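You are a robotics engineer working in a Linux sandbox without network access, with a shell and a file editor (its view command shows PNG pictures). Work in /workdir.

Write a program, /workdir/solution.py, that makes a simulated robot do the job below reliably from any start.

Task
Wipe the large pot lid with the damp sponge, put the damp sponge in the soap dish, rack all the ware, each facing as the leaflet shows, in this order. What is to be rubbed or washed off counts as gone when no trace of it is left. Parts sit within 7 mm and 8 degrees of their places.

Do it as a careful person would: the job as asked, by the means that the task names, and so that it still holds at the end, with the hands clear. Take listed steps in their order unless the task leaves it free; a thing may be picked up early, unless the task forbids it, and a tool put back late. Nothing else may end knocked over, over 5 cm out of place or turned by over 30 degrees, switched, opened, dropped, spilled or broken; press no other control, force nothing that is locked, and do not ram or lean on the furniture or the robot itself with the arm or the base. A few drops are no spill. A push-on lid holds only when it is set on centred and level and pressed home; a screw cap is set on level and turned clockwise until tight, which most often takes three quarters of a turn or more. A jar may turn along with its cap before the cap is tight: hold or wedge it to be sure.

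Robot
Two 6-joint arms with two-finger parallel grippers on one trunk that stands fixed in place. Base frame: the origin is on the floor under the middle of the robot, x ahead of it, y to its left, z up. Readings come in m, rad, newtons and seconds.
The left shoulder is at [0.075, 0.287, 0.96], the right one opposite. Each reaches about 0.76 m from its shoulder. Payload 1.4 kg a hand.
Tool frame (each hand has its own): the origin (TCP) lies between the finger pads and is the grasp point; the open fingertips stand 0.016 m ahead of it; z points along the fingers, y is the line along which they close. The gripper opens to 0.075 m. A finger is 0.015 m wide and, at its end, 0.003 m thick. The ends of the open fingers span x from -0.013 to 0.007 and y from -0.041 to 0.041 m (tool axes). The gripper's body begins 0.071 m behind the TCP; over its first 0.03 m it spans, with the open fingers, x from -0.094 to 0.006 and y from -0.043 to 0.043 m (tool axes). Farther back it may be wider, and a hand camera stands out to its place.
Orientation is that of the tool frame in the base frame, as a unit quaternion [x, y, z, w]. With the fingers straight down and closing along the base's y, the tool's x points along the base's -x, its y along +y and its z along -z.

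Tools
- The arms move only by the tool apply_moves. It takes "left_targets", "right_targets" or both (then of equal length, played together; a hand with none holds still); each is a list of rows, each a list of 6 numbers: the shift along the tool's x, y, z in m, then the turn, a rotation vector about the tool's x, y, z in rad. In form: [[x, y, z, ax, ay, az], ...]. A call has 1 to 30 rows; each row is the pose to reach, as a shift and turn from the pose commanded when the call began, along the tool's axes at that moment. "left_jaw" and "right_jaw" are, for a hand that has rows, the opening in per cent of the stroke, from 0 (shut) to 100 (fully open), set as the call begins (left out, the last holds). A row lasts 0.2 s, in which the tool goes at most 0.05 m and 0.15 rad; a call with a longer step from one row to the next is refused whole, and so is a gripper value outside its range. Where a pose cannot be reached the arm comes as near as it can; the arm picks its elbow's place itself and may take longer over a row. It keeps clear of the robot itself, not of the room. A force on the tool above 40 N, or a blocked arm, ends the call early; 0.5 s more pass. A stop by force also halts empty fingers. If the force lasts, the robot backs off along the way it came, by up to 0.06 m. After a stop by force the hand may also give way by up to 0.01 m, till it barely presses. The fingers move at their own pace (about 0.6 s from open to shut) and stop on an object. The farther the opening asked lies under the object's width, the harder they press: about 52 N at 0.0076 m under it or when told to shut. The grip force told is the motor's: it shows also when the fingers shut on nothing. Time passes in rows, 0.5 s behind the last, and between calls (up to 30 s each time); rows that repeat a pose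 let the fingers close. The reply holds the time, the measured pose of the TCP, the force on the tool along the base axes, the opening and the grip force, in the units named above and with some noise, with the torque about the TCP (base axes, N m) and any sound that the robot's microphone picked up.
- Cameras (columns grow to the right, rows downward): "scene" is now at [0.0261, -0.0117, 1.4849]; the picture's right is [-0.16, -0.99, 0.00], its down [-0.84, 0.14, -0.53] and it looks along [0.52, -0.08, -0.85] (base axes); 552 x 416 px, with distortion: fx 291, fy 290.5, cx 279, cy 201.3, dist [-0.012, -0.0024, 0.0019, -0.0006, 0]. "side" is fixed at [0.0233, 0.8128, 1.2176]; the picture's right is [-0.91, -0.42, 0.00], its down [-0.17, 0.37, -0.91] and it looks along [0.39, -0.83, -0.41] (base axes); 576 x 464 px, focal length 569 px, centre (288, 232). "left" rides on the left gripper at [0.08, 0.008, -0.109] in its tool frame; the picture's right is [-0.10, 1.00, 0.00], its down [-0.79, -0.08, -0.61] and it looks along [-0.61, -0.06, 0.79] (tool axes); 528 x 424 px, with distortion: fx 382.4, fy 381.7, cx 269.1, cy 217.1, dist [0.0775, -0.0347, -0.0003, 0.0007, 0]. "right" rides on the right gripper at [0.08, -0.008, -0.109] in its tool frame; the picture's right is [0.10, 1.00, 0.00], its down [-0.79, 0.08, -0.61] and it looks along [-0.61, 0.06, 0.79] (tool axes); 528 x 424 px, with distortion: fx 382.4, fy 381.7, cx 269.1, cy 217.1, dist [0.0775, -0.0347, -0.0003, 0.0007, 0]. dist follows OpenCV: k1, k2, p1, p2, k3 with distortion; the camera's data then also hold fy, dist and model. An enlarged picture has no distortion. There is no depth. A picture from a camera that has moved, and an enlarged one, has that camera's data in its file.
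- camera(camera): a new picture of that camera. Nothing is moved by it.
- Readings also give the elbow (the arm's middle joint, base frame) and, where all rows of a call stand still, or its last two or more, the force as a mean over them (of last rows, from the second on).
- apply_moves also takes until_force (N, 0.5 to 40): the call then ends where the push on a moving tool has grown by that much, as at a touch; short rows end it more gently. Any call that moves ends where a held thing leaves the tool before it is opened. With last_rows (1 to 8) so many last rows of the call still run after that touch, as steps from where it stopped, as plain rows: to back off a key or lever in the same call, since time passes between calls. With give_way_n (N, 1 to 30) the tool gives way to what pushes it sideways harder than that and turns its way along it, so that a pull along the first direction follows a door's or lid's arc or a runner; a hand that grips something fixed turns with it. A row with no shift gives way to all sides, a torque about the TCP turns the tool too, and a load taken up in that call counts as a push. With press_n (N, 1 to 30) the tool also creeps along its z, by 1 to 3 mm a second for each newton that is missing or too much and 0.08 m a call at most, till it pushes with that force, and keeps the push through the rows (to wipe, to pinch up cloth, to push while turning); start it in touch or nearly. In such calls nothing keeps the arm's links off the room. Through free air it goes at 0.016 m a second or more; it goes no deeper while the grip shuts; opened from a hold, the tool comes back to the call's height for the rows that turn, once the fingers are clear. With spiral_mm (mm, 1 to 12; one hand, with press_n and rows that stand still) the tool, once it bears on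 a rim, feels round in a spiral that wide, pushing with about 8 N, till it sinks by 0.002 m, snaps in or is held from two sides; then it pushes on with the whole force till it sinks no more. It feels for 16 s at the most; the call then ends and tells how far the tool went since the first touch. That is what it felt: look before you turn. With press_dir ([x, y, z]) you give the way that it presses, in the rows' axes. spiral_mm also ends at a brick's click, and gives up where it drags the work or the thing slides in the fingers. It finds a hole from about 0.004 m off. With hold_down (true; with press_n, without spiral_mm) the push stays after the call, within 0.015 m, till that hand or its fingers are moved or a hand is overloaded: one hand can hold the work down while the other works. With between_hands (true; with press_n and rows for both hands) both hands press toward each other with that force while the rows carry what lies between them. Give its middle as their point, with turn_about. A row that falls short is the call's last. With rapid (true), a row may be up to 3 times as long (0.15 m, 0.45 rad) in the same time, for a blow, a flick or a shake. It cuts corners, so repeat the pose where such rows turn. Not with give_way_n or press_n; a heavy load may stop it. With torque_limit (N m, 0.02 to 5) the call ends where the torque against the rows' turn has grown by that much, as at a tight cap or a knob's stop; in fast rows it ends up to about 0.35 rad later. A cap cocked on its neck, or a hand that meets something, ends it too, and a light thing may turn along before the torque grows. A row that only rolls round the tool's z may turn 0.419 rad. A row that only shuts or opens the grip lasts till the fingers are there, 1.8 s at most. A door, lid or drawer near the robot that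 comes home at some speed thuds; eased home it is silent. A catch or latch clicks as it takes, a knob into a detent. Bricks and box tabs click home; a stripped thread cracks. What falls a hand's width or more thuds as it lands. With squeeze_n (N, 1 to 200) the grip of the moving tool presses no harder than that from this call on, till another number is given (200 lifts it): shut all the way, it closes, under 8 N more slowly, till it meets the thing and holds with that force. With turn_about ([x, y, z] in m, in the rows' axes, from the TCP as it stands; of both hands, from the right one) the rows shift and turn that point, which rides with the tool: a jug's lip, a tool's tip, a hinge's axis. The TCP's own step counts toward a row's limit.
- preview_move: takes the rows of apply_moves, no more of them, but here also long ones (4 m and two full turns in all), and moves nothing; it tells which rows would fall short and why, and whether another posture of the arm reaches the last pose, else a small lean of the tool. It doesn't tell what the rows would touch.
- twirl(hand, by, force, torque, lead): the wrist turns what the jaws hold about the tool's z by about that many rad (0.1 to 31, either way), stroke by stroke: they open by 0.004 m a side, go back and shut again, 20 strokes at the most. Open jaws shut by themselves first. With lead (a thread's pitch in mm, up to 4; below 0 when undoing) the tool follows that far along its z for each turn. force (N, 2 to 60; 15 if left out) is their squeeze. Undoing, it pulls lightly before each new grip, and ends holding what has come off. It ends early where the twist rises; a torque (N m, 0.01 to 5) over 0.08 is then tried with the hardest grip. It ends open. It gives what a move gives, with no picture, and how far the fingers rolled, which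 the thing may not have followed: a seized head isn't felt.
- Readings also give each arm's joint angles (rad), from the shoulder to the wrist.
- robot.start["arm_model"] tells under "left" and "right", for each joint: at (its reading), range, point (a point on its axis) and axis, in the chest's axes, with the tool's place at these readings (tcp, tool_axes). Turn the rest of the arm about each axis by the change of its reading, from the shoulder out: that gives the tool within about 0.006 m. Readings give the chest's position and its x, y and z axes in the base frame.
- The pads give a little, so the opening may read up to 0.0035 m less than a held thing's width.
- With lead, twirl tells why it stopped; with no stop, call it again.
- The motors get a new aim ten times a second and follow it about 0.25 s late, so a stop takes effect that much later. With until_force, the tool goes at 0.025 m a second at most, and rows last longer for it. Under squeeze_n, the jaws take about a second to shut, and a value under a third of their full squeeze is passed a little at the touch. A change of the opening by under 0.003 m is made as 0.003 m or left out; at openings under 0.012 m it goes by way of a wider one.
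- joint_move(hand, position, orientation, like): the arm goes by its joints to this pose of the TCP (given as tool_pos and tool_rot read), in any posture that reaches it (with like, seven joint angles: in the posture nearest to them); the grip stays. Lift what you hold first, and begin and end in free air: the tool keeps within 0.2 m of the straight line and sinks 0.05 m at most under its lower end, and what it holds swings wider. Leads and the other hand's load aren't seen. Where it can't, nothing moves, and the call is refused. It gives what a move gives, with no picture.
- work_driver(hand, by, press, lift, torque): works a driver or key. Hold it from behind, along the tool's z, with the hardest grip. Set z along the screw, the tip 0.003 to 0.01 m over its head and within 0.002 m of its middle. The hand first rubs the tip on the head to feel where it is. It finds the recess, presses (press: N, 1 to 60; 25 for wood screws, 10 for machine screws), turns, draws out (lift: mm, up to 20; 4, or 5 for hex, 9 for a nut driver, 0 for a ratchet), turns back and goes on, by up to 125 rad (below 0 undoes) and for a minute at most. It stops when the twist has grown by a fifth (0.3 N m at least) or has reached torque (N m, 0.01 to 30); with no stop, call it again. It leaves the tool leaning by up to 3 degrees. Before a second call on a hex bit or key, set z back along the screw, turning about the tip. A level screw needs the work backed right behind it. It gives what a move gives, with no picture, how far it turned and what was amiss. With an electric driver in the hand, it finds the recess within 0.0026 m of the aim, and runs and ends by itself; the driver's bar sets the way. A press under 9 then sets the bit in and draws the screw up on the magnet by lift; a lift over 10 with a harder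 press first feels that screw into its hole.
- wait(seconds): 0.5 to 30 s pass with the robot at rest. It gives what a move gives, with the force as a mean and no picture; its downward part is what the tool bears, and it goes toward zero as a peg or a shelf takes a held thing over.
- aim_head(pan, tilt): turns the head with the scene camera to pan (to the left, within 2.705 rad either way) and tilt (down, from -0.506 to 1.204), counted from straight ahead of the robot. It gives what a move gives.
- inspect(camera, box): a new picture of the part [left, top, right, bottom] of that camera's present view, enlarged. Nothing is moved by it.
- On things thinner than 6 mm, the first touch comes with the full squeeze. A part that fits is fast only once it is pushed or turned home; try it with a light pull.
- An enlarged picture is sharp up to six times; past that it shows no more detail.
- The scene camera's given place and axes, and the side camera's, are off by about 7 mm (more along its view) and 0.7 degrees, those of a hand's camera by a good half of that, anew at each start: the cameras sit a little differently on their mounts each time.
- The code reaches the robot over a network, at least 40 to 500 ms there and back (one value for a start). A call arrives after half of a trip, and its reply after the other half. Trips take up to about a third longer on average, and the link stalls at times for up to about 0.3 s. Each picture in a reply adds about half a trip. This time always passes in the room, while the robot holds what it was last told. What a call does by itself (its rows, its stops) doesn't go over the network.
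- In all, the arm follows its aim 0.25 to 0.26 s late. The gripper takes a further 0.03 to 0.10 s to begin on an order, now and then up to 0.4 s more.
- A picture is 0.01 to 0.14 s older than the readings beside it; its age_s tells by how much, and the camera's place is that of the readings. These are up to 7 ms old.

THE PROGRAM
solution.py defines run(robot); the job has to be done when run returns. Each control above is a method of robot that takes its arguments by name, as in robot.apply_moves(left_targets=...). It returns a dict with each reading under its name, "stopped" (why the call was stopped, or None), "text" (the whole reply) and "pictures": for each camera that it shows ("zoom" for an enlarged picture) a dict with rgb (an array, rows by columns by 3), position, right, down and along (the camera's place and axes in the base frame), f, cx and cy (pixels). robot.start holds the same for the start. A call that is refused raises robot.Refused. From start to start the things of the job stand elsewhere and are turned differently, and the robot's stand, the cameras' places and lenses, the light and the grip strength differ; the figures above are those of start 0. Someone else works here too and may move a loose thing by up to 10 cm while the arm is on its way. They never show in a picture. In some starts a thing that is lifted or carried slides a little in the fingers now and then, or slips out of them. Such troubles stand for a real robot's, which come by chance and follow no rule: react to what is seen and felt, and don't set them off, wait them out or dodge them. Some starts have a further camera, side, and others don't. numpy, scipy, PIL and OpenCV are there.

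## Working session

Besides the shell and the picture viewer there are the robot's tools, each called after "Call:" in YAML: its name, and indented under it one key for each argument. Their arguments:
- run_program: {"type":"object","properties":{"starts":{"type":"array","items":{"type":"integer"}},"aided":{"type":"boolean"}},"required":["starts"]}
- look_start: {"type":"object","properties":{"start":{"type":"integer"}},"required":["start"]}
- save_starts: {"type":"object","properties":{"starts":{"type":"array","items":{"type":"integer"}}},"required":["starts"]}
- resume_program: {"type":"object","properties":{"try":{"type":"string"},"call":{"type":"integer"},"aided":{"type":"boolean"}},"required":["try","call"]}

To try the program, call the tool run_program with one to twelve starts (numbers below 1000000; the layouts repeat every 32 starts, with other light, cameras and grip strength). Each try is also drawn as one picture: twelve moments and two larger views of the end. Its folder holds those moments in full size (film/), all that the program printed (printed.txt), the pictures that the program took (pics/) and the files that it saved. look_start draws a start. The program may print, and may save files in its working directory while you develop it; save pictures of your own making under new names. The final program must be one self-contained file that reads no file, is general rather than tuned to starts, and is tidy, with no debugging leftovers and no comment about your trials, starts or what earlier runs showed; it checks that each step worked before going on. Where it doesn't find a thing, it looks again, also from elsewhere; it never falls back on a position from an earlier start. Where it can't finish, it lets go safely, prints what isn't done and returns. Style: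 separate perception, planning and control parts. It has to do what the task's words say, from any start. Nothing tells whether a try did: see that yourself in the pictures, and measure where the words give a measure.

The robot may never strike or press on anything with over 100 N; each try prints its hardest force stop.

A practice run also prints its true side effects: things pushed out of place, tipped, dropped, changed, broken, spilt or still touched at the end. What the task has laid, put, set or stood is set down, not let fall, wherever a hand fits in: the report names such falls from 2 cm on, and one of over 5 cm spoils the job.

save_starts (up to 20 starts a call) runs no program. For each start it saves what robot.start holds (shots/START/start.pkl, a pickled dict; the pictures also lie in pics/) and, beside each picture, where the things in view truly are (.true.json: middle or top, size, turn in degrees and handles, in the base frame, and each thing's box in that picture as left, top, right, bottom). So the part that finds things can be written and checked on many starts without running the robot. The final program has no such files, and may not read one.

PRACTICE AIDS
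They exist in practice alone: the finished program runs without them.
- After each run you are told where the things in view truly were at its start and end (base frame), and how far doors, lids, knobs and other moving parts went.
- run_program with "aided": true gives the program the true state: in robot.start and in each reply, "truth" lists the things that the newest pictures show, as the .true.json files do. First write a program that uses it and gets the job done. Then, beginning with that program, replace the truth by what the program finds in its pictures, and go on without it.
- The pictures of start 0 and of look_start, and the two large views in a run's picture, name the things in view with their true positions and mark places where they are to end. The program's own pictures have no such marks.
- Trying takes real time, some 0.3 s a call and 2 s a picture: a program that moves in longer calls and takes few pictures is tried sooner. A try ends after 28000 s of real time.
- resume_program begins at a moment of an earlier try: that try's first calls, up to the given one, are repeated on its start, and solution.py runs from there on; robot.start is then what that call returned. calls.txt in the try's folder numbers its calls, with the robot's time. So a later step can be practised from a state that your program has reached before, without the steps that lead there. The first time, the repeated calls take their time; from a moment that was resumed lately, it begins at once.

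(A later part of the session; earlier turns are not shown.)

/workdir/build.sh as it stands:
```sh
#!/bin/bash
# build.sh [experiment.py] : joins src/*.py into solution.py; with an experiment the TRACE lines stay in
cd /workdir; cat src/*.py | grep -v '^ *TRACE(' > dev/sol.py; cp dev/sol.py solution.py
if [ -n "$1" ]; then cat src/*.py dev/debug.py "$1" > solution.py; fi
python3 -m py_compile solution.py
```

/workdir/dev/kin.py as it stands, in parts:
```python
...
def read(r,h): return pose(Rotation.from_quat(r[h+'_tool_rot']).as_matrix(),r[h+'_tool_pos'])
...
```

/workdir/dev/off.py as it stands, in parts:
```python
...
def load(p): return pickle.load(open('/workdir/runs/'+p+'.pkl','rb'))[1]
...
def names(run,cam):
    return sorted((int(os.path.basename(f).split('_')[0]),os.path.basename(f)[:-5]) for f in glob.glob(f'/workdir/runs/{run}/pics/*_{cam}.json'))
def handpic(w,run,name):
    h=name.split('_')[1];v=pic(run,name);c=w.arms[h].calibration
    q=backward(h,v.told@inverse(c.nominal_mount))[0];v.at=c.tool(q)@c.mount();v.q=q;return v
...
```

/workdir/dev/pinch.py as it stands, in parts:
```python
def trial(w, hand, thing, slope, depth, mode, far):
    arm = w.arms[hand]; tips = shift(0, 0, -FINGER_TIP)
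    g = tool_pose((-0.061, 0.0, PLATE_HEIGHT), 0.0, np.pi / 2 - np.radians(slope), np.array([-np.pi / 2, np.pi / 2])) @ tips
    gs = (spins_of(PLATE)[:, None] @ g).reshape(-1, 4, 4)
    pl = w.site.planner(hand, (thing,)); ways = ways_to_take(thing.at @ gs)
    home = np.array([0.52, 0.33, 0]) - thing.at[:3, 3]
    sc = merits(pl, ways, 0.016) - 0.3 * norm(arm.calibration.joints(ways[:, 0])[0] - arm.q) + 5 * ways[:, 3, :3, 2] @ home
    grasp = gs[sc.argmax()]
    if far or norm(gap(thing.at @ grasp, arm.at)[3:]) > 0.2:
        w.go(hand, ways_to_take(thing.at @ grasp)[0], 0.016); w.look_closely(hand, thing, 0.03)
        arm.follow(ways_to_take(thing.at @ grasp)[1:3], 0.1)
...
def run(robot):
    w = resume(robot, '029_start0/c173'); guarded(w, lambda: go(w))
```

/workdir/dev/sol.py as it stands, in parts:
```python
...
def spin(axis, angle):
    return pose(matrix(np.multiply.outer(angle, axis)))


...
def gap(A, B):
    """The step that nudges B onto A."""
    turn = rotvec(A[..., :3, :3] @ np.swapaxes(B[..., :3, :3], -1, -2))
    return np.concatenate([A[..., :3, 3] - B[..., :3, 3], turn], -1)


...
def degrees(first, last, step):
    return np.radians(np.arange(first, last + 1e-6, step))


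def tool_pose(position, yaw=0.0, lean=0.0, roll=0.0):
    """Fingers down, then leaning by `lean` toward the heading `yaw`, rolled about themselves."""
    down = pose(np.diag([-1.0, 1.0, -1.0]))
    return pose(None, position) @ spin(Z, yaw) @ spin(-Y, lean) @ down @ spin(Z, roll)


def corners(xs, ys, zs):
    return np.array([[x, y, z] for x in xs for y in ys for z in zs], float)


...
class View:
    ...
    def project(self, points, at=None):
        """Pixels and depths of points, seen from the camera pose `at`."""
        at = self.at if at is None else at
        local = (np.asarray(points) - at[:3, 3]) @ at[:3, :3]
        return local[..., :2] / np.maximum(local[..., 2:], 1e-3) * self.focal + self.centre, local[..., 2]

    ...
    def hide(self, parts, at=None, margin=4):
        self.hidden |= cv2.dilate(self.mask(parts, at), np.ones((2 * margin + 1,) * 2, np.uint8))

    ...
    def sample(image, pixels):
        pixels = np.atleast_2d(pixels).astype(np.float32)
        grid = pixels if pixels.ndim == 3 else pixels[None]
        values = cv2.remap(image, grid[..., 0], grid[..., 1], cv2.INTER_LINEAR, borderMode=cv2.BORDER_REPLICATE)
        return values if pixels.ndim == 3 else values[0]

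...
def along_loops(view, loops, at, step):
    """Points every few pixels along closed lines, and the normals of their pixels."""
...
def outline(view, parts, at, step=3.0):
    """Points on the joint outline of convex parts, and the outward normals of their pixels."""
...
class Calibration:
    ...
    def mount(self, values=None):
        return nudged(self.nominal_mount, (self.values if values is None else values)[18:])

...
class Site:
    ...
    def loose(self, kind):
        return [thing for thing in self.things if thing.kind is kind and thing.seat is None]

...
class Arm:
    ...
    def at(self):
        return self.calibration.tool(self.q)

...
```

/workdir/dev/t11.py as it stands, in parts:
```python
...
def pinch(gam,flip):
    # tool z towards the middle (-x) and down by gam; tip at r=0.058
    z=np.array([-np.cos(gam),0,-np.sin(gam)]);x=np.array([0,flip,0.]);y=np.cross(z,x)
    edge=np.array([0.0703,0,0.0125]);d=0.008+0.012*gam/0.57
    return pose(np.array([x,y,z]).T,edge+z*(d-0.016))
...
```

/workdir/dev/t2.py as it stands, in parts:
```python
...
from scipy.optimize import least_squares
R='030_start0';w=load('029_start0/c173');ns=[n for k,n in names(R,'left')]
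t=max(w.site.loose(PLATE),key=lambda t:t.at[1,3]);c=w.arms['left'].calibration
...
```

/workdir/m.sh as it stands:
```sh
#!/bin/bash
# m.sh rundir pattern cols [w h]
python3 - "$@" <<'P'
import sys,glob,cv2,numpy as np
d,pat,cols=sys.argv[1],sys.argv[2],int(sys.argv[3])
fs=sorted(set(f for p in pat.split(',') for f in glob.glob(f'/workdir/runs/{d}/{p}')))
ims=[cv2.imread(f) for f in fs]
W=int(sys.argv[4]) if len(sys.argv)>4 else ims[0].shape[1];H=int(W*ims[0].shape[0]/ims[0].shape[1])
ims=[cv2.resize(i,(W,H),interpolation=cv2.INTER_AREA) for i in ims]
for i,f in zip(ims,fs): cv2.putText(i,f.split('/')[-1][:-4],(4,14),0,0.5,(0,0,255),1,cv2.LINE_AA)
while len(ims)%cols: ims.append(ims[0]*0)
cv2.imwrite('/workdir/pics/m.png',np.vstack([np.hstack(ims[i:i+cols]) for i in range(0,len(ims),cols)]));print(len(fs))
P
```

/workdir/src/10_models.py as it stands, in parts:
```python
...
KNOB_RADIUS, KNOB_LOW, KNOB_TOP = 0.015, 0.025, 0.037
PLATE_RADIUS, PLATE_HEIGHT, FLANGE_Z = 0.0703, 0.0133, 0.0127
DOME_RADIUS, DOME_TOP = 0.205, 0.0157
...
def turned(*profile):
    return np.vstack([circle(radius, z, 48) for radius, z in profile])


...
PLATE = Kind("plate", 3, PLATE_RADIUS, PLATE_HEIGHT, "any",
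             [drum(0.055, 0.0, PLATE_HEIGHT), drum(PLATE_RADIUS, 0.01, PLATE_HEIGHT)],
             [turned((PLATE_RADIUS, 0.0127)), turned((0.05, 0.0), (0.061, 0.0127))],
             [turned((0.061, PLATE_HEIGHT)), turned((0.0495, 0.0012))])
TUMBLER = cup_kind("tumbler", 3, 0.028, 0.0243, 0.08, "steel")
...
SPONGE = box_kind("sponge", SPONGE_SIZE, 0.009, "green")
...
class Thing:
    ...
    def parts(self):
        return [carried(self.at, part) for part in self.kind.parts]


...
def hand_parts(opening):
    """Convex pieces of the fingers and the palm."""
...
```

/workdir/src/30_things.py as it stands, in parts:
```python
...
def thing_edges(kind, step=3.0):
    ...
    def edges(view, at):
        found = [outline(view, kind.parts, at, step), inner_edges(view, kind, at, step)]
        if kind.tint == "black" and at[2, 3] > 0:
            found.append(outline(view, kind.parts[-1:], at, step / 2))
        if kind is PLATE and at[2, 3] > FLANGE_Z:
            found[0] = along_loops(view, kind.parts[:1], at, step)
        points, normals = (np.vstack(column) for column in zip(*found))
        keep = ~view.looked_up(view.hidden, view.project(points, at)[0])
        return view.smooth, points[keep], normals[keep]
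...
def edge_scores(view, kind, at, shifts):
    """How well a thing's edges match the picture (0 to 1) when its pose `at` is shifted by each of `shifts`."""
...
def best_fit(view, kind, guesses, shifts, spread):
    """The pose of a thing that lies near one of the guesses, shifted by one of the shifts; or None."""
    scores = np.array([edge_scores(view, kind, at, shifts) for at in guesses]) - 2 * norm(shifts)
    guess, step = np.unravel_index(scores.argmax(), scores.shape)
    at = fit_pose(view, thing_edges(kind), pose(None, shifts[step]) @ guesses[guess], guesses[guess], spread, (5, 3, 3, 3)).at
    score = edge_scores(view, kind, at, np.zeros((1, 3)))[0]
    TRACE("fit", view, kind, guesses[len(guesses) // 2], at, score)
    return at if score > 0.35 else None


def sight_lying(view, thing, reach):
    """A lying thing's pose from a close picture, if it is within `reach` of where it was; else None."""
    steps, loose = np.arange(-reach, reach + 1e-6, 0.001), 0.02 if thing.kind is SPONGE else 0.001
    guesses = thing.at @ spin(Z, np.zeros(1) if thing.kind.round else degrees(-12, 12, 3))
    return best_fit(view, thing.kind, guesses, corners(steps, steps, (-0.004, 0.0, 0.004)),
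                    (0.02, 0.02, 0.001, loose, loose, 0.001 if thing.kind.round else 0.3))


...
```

View /workdir/pics/m.png

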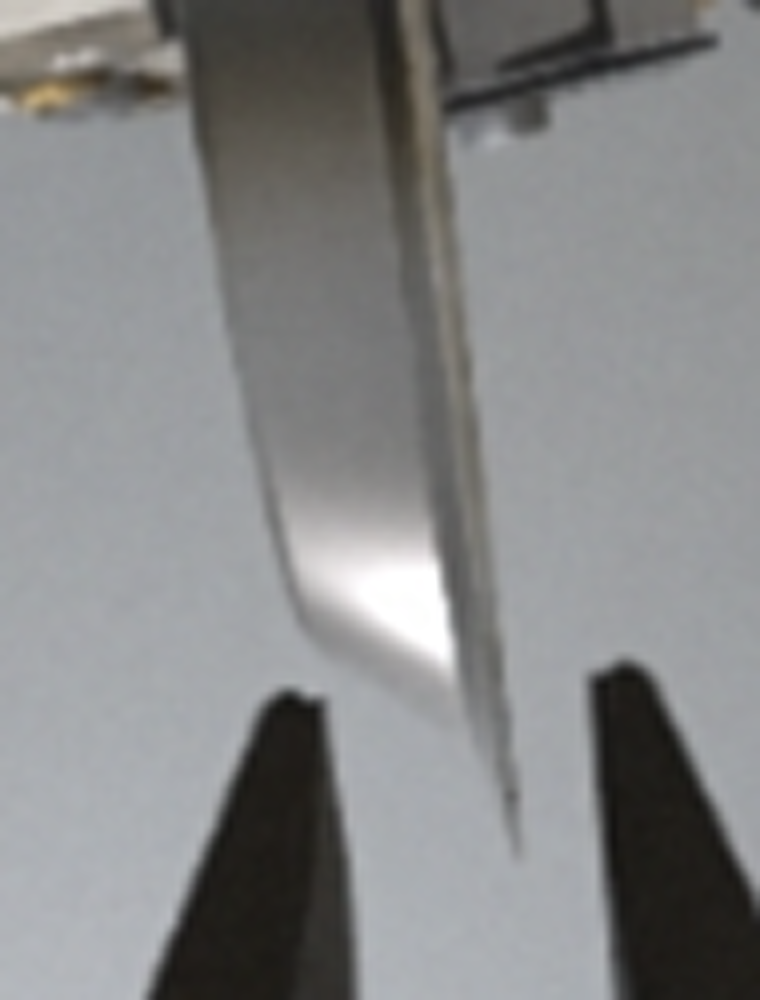

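```bash
cd /workdir && python3 - <<'P'
p='src/10_models.py';s=open(p).read()
s=s.replace("PLATE_RADIUS, PLATE_HEIGHT, FLANGE_Z = 0.0703, 0.0133, 0.0127","PLATE_RADIUS, PLATE_HEIGHT, FLANGE_Z = 0.0697, 0.015, 0.0137")
s=s.replace('''             [turned((PLATE_RADIUS, 0.0127)), turned((0.05, 0.0), (0.061, 0.0127))],
             [turned((0.061, PLATE_HEIGHT)), turned((0.0495, 0.0012))])''','''             [turned((PLATE_RADIUS, 0.0147), (0.061, 0.0125)), turned((0.0505, 0.0), (0.061, 0.0125))],
             [turned((0.0607, 0.0131)), turned((0.0503, 0.0013))])''')
open(p,'w').write(s)
p='src/30_things.py';s=open(p).read()
s=s.replace("found[0] = along_loops(view, kind.parts[:1], at, step)","found[0] = outline(view, kind.parts[:1], at, step)")
s=s.replace('''    steps, loose = np.arange(-reach, reach + 1e-6, 0.001), 0.02 if thing.kind is SPONGE else 0.001
    guesses = thing.at @ spin(Z, np.zeros(1) if thing.kind.round else degrees(-12, 12, 3))
    return best_fit(view, thing.kind, guesses, corners(steps, steps, (-0.004, 0.0, 0.004)),
                    (0.02, 0.02, 0.001, loose, loose, 0.001 if thing.kind.round else 0.3))''','''    steps, rises = np.arange(-reach, reach + 1e-6, 0.001), np.arange(-0.008, 0.0081, 0.001 if thing.kind is PLATE else 0.004)
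    guesses = thing.at @ spin(Z, np.zeros(1) if thing.kind.round else degrees(-12, 12, 3))
    return best_fit(view, thing.kind, guesses, corners(steps, steps, rises),
                    (0.02, 0.02, 0.004, 0.012, 0.012, 0.001 if thing.kind.round else 0.3))''')
s=s.replace("spread, (5, 3, 3, 3)).at","spread, (4, 3, 2, 2)).at")
open(p,'w').write(s)
p='dev/pinch.py';s=open(p).read()
s=s.replace("tool_pose((-0.061, 0.0, PLATE_HEIGHT)","tool_pose((-0.061, 0.0, 0.0135)")
open(p,'w').write(s)
P
./build.sh dev/pinch.py; cd dev; cat > t1.py <<'P'
from off import *
R='030_start0';w=load('029_start0/c173');ns=[n for k,n in names(R,'left')]
t=max(w.site.loose(PLATE),key=lambda t:t.at[1,3]);c=w.arms['left'].calibration
def hp(n,op=0.016):
    v=handpic(w,R,n);v.hide(hand_parts(op),c.mount(),4);return v
for k,n in enumerate(ns[:93:5]):
    v=hp(n);t0=time.time();at=sight_lying(v,t,0.02)
    print(n,gap(at,t.at)*1000,'%.2f'%edge_scores(v,PLATE,at,np.zeros((1,3)))[0],'h %.0f'%(v.at[2,3]*1000),'%.2fs'%(time.time()-t0))
P
python3 t1.py
```

```text
205_left [-0.23  1.04  4.    5.12 -9.58  0.  ] 0.83 h 171 0.27s
229_left [  3.48   0.73   2.63   6.03 -10.11   0.  ] 0.83 h 70 0.15s
247_left [  3.55   0.42   2.55   7.35 -10.57   0.  ] 0.86 h 90 0.14s
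264_left [ 2.56 -0.49  2.71 10.38 -8.5   0.  ] 0.88 h 71 0.14s
283_left [  1.84   1.31   2.96  11.41 -10.93  -0.  ] 0.83 h 141 0.15s
303_left [ 2.17 -0.5   3.19  8.9  -9.91  0.  ] 0.85 h 99 0.14s
324_left [  1.5    1.76   3.88   9.64 -10.14   0.  ] 0.85 h 104 0.15s
345_left [  2.98  -0.2    2.59   7.7  -10.26  -0.  ] 0.85 h 101 0.14s
365_left [ 2.5   0.26  2.75 10.37 -8.89 -0.  ] 0.85 h 78 0.14s
385_left [  1.86   1.42   3.94   9.92 -11.99  -0.  ] 0.83 h 123 0.14s
406_left [ 2.11  1.81  3.08  8.99 -8.76  0.  ] 0.84 h 91 0.14s
427_left [  1.63   1.21   3.82  10.36 -11.38  -0.  ] 0.84 h 122 0.14s
444_left [  2.32  -0.52   3.14   9.73 -10.84  -0.  ] 0.83 h 117 0.13s
464_left [  2.31   0.51   3.07   8.54 -11.5    0.  ] 0.85 h 108 0.20s
484_left [ 2.11 -0.53  3.26  9.53 -9.41  0.  ] 0.84 h 131 0.14s
507_left [  2.99   0.81   3.38   7.88 -16.42  -0.  ] 0.81 h 176 0.14s
527_left [  1.57   1.22   4.31  10.43 -10.92   0.  ] 0.84 h 136 0.15s
552_left [  2.91   0.55   2.79   9.06 -10.98  -0.  ] 0.84 h 102 0.14s
569_left [  2.01   1.32   3.77  10.45 -11.92   0.  ] 0.85 h 122 0.14s
```

Call:
resume_program:
  try: "029_start0"
  call: 173

```text
start 0: the program ran to its end; ended at 245 s after 2 calls; force stops 0; side effects: none; picture: runs/031_start0/film.png
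truly, at the start (base frame, m): 
truly, at the end (base frame, m): 
 shifts) for at in guesses]) - 2 * norm(shifts)
                       ~~~~~~~~~~~^^^^^^^^^^^^^^^^^^^^^^^^
  File "solution.py", line 687, in edge_scores
    grain = view.sample(view.grain, view.project(points + shifts[:, None])[0])
  File "solution.py", line 423, in sample
    values = cv2.remap(image, grid[..., 0], grid[..., 1], cv2.INTER_LINEAR, borderMode=cv2.BORDER_REPLICATE)
cv2.error: OpenCV(4.12.0) /io/opencv/modules/imgproc/src/imgwarp.cpp:1713: error: (-215:Assertion failed) dst.cols < SHRT_MAX && dst.rows < SHRT_MAX && src.cols < SHRT_MAX && src.rows < SHRT_MAX in function 'remap'


undone: ['putting the sponge in the soap dish', 'racking a plate', 'racking a plate', 'racking a plate', 'racking a tumbler', 'racking a tumbler', 'racking a tumbler', 'racking a bowl', 'racking a bowl', 'racking a bowl', 'racking a cutlery cup']
```

```bash
cd /workdir && python3 - <<'P'
p='src/30_things.py';s=open(p).read()
s=s.replace('''    grain = view.sample(view.grain, view.project(points + shifts[:, None])[0])
''','''    grain = np.vstack([view.sample(view.grain, view.project(points + shifts[k:k + 5000, None])[0])
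                       for k in range(0, len(shifts), 5000)])
''')
open(p,'w').write(s)
P
./build.sh dev/pinch.py
```

```text
(no output)
```

Call:
resume_program:
  try: "029_start0"
  call: 173

```text
start 0: the program ran to its end; ended at 699 s after 428 calls; force stops 0; side effects: none; picture: runs/032_start0/film.png
truly, at the start (base frame, m): 
truly, at the end (base frame, m): 
undone: ['putting the sponge in the soap dish', 'racking a plate', 'racking a plate', 'racking a plate', 'racking a tumbler', 'racking a tumbler', 'racking a tumbler', 'racking a bowl', 'racking a bowl', 'racking a bowl', 'racking a cutlery cup']
```

```bash
cd /workdir && grep -v "   fit\|   at" runs/032_start0/log.txt | cut -c1-220 | head -60
```

```text
TRIAL 27 -3 a plan [0.2 0.6 2.4] seen [0.7 0.8 2.6] shut 4.5 [-1.6  0.2 -0. ] lifted 2.3 2.0 overlap 7.8 tilt 0.5 side 6.8 back 3.1 merit 2.0
TRIAL 27 0 a plan [-1.2 -1.7 -0. ] seen [-0.8 -1.9 -0.9] shut 6.1 [ 0.8 -2.1 -0.3] lifted 2.3 2.0 overlap 3.7 tilt -0.9 side -1.9 back 3.2 merit 2.5
TRIAL 27 3 a plan [-0.1 -0.2 -2.8] seen [ 0.3 -0.3 -4.9] shut 6.8 [ 1.  -0.8  0.1] lifted 3.8 2.2 overlap 5.4 tilt -0.9 side -1.9 back 4.0 merit 2.4
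  call 239 apply_moves t 315.8 stopped in row 4 (left hand): the held thing left the tool; the commanded pose is now the measured one ['stopped in row 4 (left hand): the held thing left the tool; the commanded pose is no
TRIAL 27 -3 b plan [ 0.8 -0.2  2.8] seen [ 0.9 -0.8  0.5] shut 5.0 [-0.1 -1.1 -0.5] lifted 3.2 0.0 overlap 1.4 tilt -8.3 side 2.9 back 0.0 merit 2.2
  call 255 apply_moves t 332.3 stopped in row 6 (left hand): the held thing left the tool; the commanded pose is now the measured one ['stopped in row 6 (left hand): the held thing left the tool; the commanded pose is no
TRIAL 27 0 b plan [-0.1 -0.8  0.1] seen [ 1.3 -0.4 -0.9] shut 4.5 [-1.8 -7.3  0.2] lifted 3.6 0.0  back 0.0 merit 2.2
  call 271 apply_moves t 348.6 stopped in row 6 (left hand): the held thing left the tool; the commanded pose is now the measured one ['stopped in row 6 (left hand): the held thing left the tool; the commanded pose is no
TRIAL 27 3 b plan [ 0.4  0.8 -3.2] seen [ 3.3 -0.2 -2. ] shut 4.9 [-0.6 -6.7 -0.8] lifted 2.2 2.0 overlap 3.1 tilt -1.1 side 0.5 back 3.8 merit 2.2
TRIAL 30 -3 a plan [-0.6 -0.5  2.7] seen [ 0.7 -1.5  2.9] shut 4.0 [-2.6 -2.4  0.3] lifted 2.3 1.8 overlap 0.5 tilt 2.8 side 1.4 back 2.9 merit 2.4
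TRIAL 30 0 a plan [-0.5  0.7  0.1] seen [-0.1  0.5 -1.3] shut 5.8 [ 0.1 -2.6 -0.4] lifted 2.3 2.0 overlap 2.0 tilt -1.0 side -1.9 back 3.8 merit 2.3
TRIAL 30 3 a plan [ 0.5  0.6 -3.3] seen [ 2.2 -0.  -3.9] shut 6.7 [-0.9 -3.2  0. ] lifted 2.5 2.2 overlap 3.9 tilt -1.0 side 0.5 back 4.3 merit 2.2
  call 337 apply_moves t 420.3 stopped in row 5 (left hand): the held thing left the tool; the commanded pose is now the measured one ['stopped in row 5 (left hand): the held thing left the tool; the commanded pose is no
TRIAL 30 -3 b plan [-1.2 -1.2  3. ] seen [-0.6 -2.1  1.2] shut 4.7 [-0.2 -0.4  0.1] lifted 2.9 2.0 overlap 1.5 tilt -3.0 side -3.9 back 3.1 merit 2.3
  call 354 apply_moves t 437.7 stopped in row 6 (left hand): the held thing left the tool; the commanded pose is now the measured one ['stopped in row 6 (left hand): the held thing left the tool; the commanded pose is no
TRIAL 30 0 b plan [ 0.  -0.6 -0.6] seen [ 0.4 -0.2 -0.9] shut 5.0 [-1.8 -7.4  0.3] lifted 2.0 2.0 overlap 1.6 tilt -1.1 side -1.7 back 3.8 merit 2.2
  call 374 apply_moves t 458.0 stopped in row 7 (left hand): the held thing left the tool; the commanded pose is now the measured one ['stopped in row 7 (left hand): the held thing left the tool; the commanded pose is no
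TRIAL 30 3 b plan [-0.  -0.6 -2.8] seen [ 0.9 -0.2 -1.9] shut 6.1 [ 0.1 -4.4  0.3] lifted 2.0 2.0 overlap 2.4 tilt -1.1 side -1.1 back 4.0 merit 2.3
TRIAL 36 -3 a plan [ 0.8 -0.5  2.8] seen [0.5 0.8 2.8] shut 0.0 [ 2.   0.9 -0. ]  merit 2.3
TRIAL 36 0 a plan [-0.9 -1.6 -0.1] seen [-1.5 -1.5 -0.4] shut 6.1 [-0.3 -0.8 -0.3] lifted 2.3 2.0 overlap -2.7 tilt 0.5 side -3.1 back 3.4 merit 2.5
  call 421 apply_moves t 504.6 stopped in row 1 (left hand): the held thing left the tool; the commanded pose is now the measured one ['stopped in row 1 (left hand): the held thing left the tool; the commanded pose is no
TRIAL 36 3 a plan [ 0.3  0.2 -3.4] seen [-3.  -0.2 -4.6] shut 0.0 [ 2.1 -1.9 -0.7]  merit 2.3
TRIAL 36 -3 b plan [-0.7 -1.1  2.8] seen [-1.6 -0.5  1.8] shut 4.0 [-0.4 -0.2 -0.6] lifted 4.0 0.0 overlap 4.1 tilt -9.6 side -3.9 back 0.0 merit 2.2
  call 451 apply_moves t 535.4 stopped in row 1 (left hand): the held thing left the tool; the commanded pose is now the measured one ['stopped in row 1 (left hand): the held thing left the tool; the commanded pose is no
TRIAL 36 0 b plan [ 0.3 -0.1 -0.4] seen [-1.1 -0.3 -0.9] shut 4.0 [ 0.3 -0.6 -0.2] lifted 4.0 0.0  back 0.0 merit 2.3
  call 469 apply_moves t 554.5 stopped in row 1 (left hand): the held thing left the tool; the commanded pose is now the measured one ['stopped in row 1 (left hand): the held thing left the tool; the commanded pose is no
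TRIAL 36 3 b plan [ 0.1  1.1 -3.9] seen [ 1.3  1.7 -3. ] shut 4.0 [ 1.7 -2.5 -1. ] lifted 4.0 0.0  back 0.0 merit 2.1
TRIAL 42 -3 a plan [-0.1  0.9  3.2] seen [2.3 1.  4.3] shut 0.0 [-1.9 -0.2  0.3]  merit 2.2
TRIAL 42 0 a plan [ 0.7  0.1 -0.1] seen [-2.5 -1.6  1. ] shut 0.0 [ 0.6 -1.3 -0.2]  merit 2.3
TRIAL 42 3 a plan [ 0.6  0.8 -3. ] seen [ 1.  -0.6 -2.7] shut 0.0 [-0.4 -0.7  0.5]  merit 2.1
TRIAL 42 -3 b plan [-0.6 -0.2  2.5] seen [-1.3 -0.4  3.4] shut 4.0 [ 0.2  0.7 -0. ] lifted 4.0 0.0 overlap 3.2 tilt -13.9 side -3.9 back 0.0 merit 2.0
TRIAL 42 0 b plan [-0.1 -0.5 -0.6] seen [ 0.1 -1.1 -0.8] shut 4.0 [-1.6 -1.1  0.3] lifted 4.0 0.0 overlap 3.8 tilt -13.9 side -0.2 back 0.0 merit 2.1
TRIAL 42 3 b plan [-0.5  0.2 -3.5] seen [ 0.8 -0.3 -2.3] shut 4.0 [-1.2 -2.2  0. ] lifted 4.0 0.0  back 0.0 merit 1.9
TRIAL 30 7 a plan [ 0.2 -1.4 -6.9] seen [-0.4  0.6 -5.5] shut 6.8 [-0.8 -4.7  0.1] lifted 4.0 2.2 overlap 6.3 tilt -1.0 side -1.0 back 3.1 merit 1.7
TRIAL 36 0 c plan [-1.  -1.  -0.2] seen [-0.5 -2.   0.8] shut 0.5 [0.4 0.2 0.1]  merit 1.8
TRIAL 36 7 a plan [ 0.2  0.1 -6.8] seen [ 2.7 -0.6 -6.5] shut 7.9 [-0.8 -1.6  0.2] lifted 4.9 4.9 overlap 11.5 tilt -12.8 side 2.3 back 4.9 merit 1.7
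END ['putting the sponge in the soap dish', 'racking a plate', 'racking a plate', 'racking a plate', 'racking a tumbler', 'racking a tumbler', 'racking a tumbler', 'racking a bowl', 'racking a bowl', 'racking a bowl', 'r
```

```bash
cd /workdir && ./m.sh 029_start0 'd080*,d081*,d087*,d088*,d094*,d095*,d101*,d102*,d108*,d109*,d115*,d116*' 4 500
```

```text
12
```

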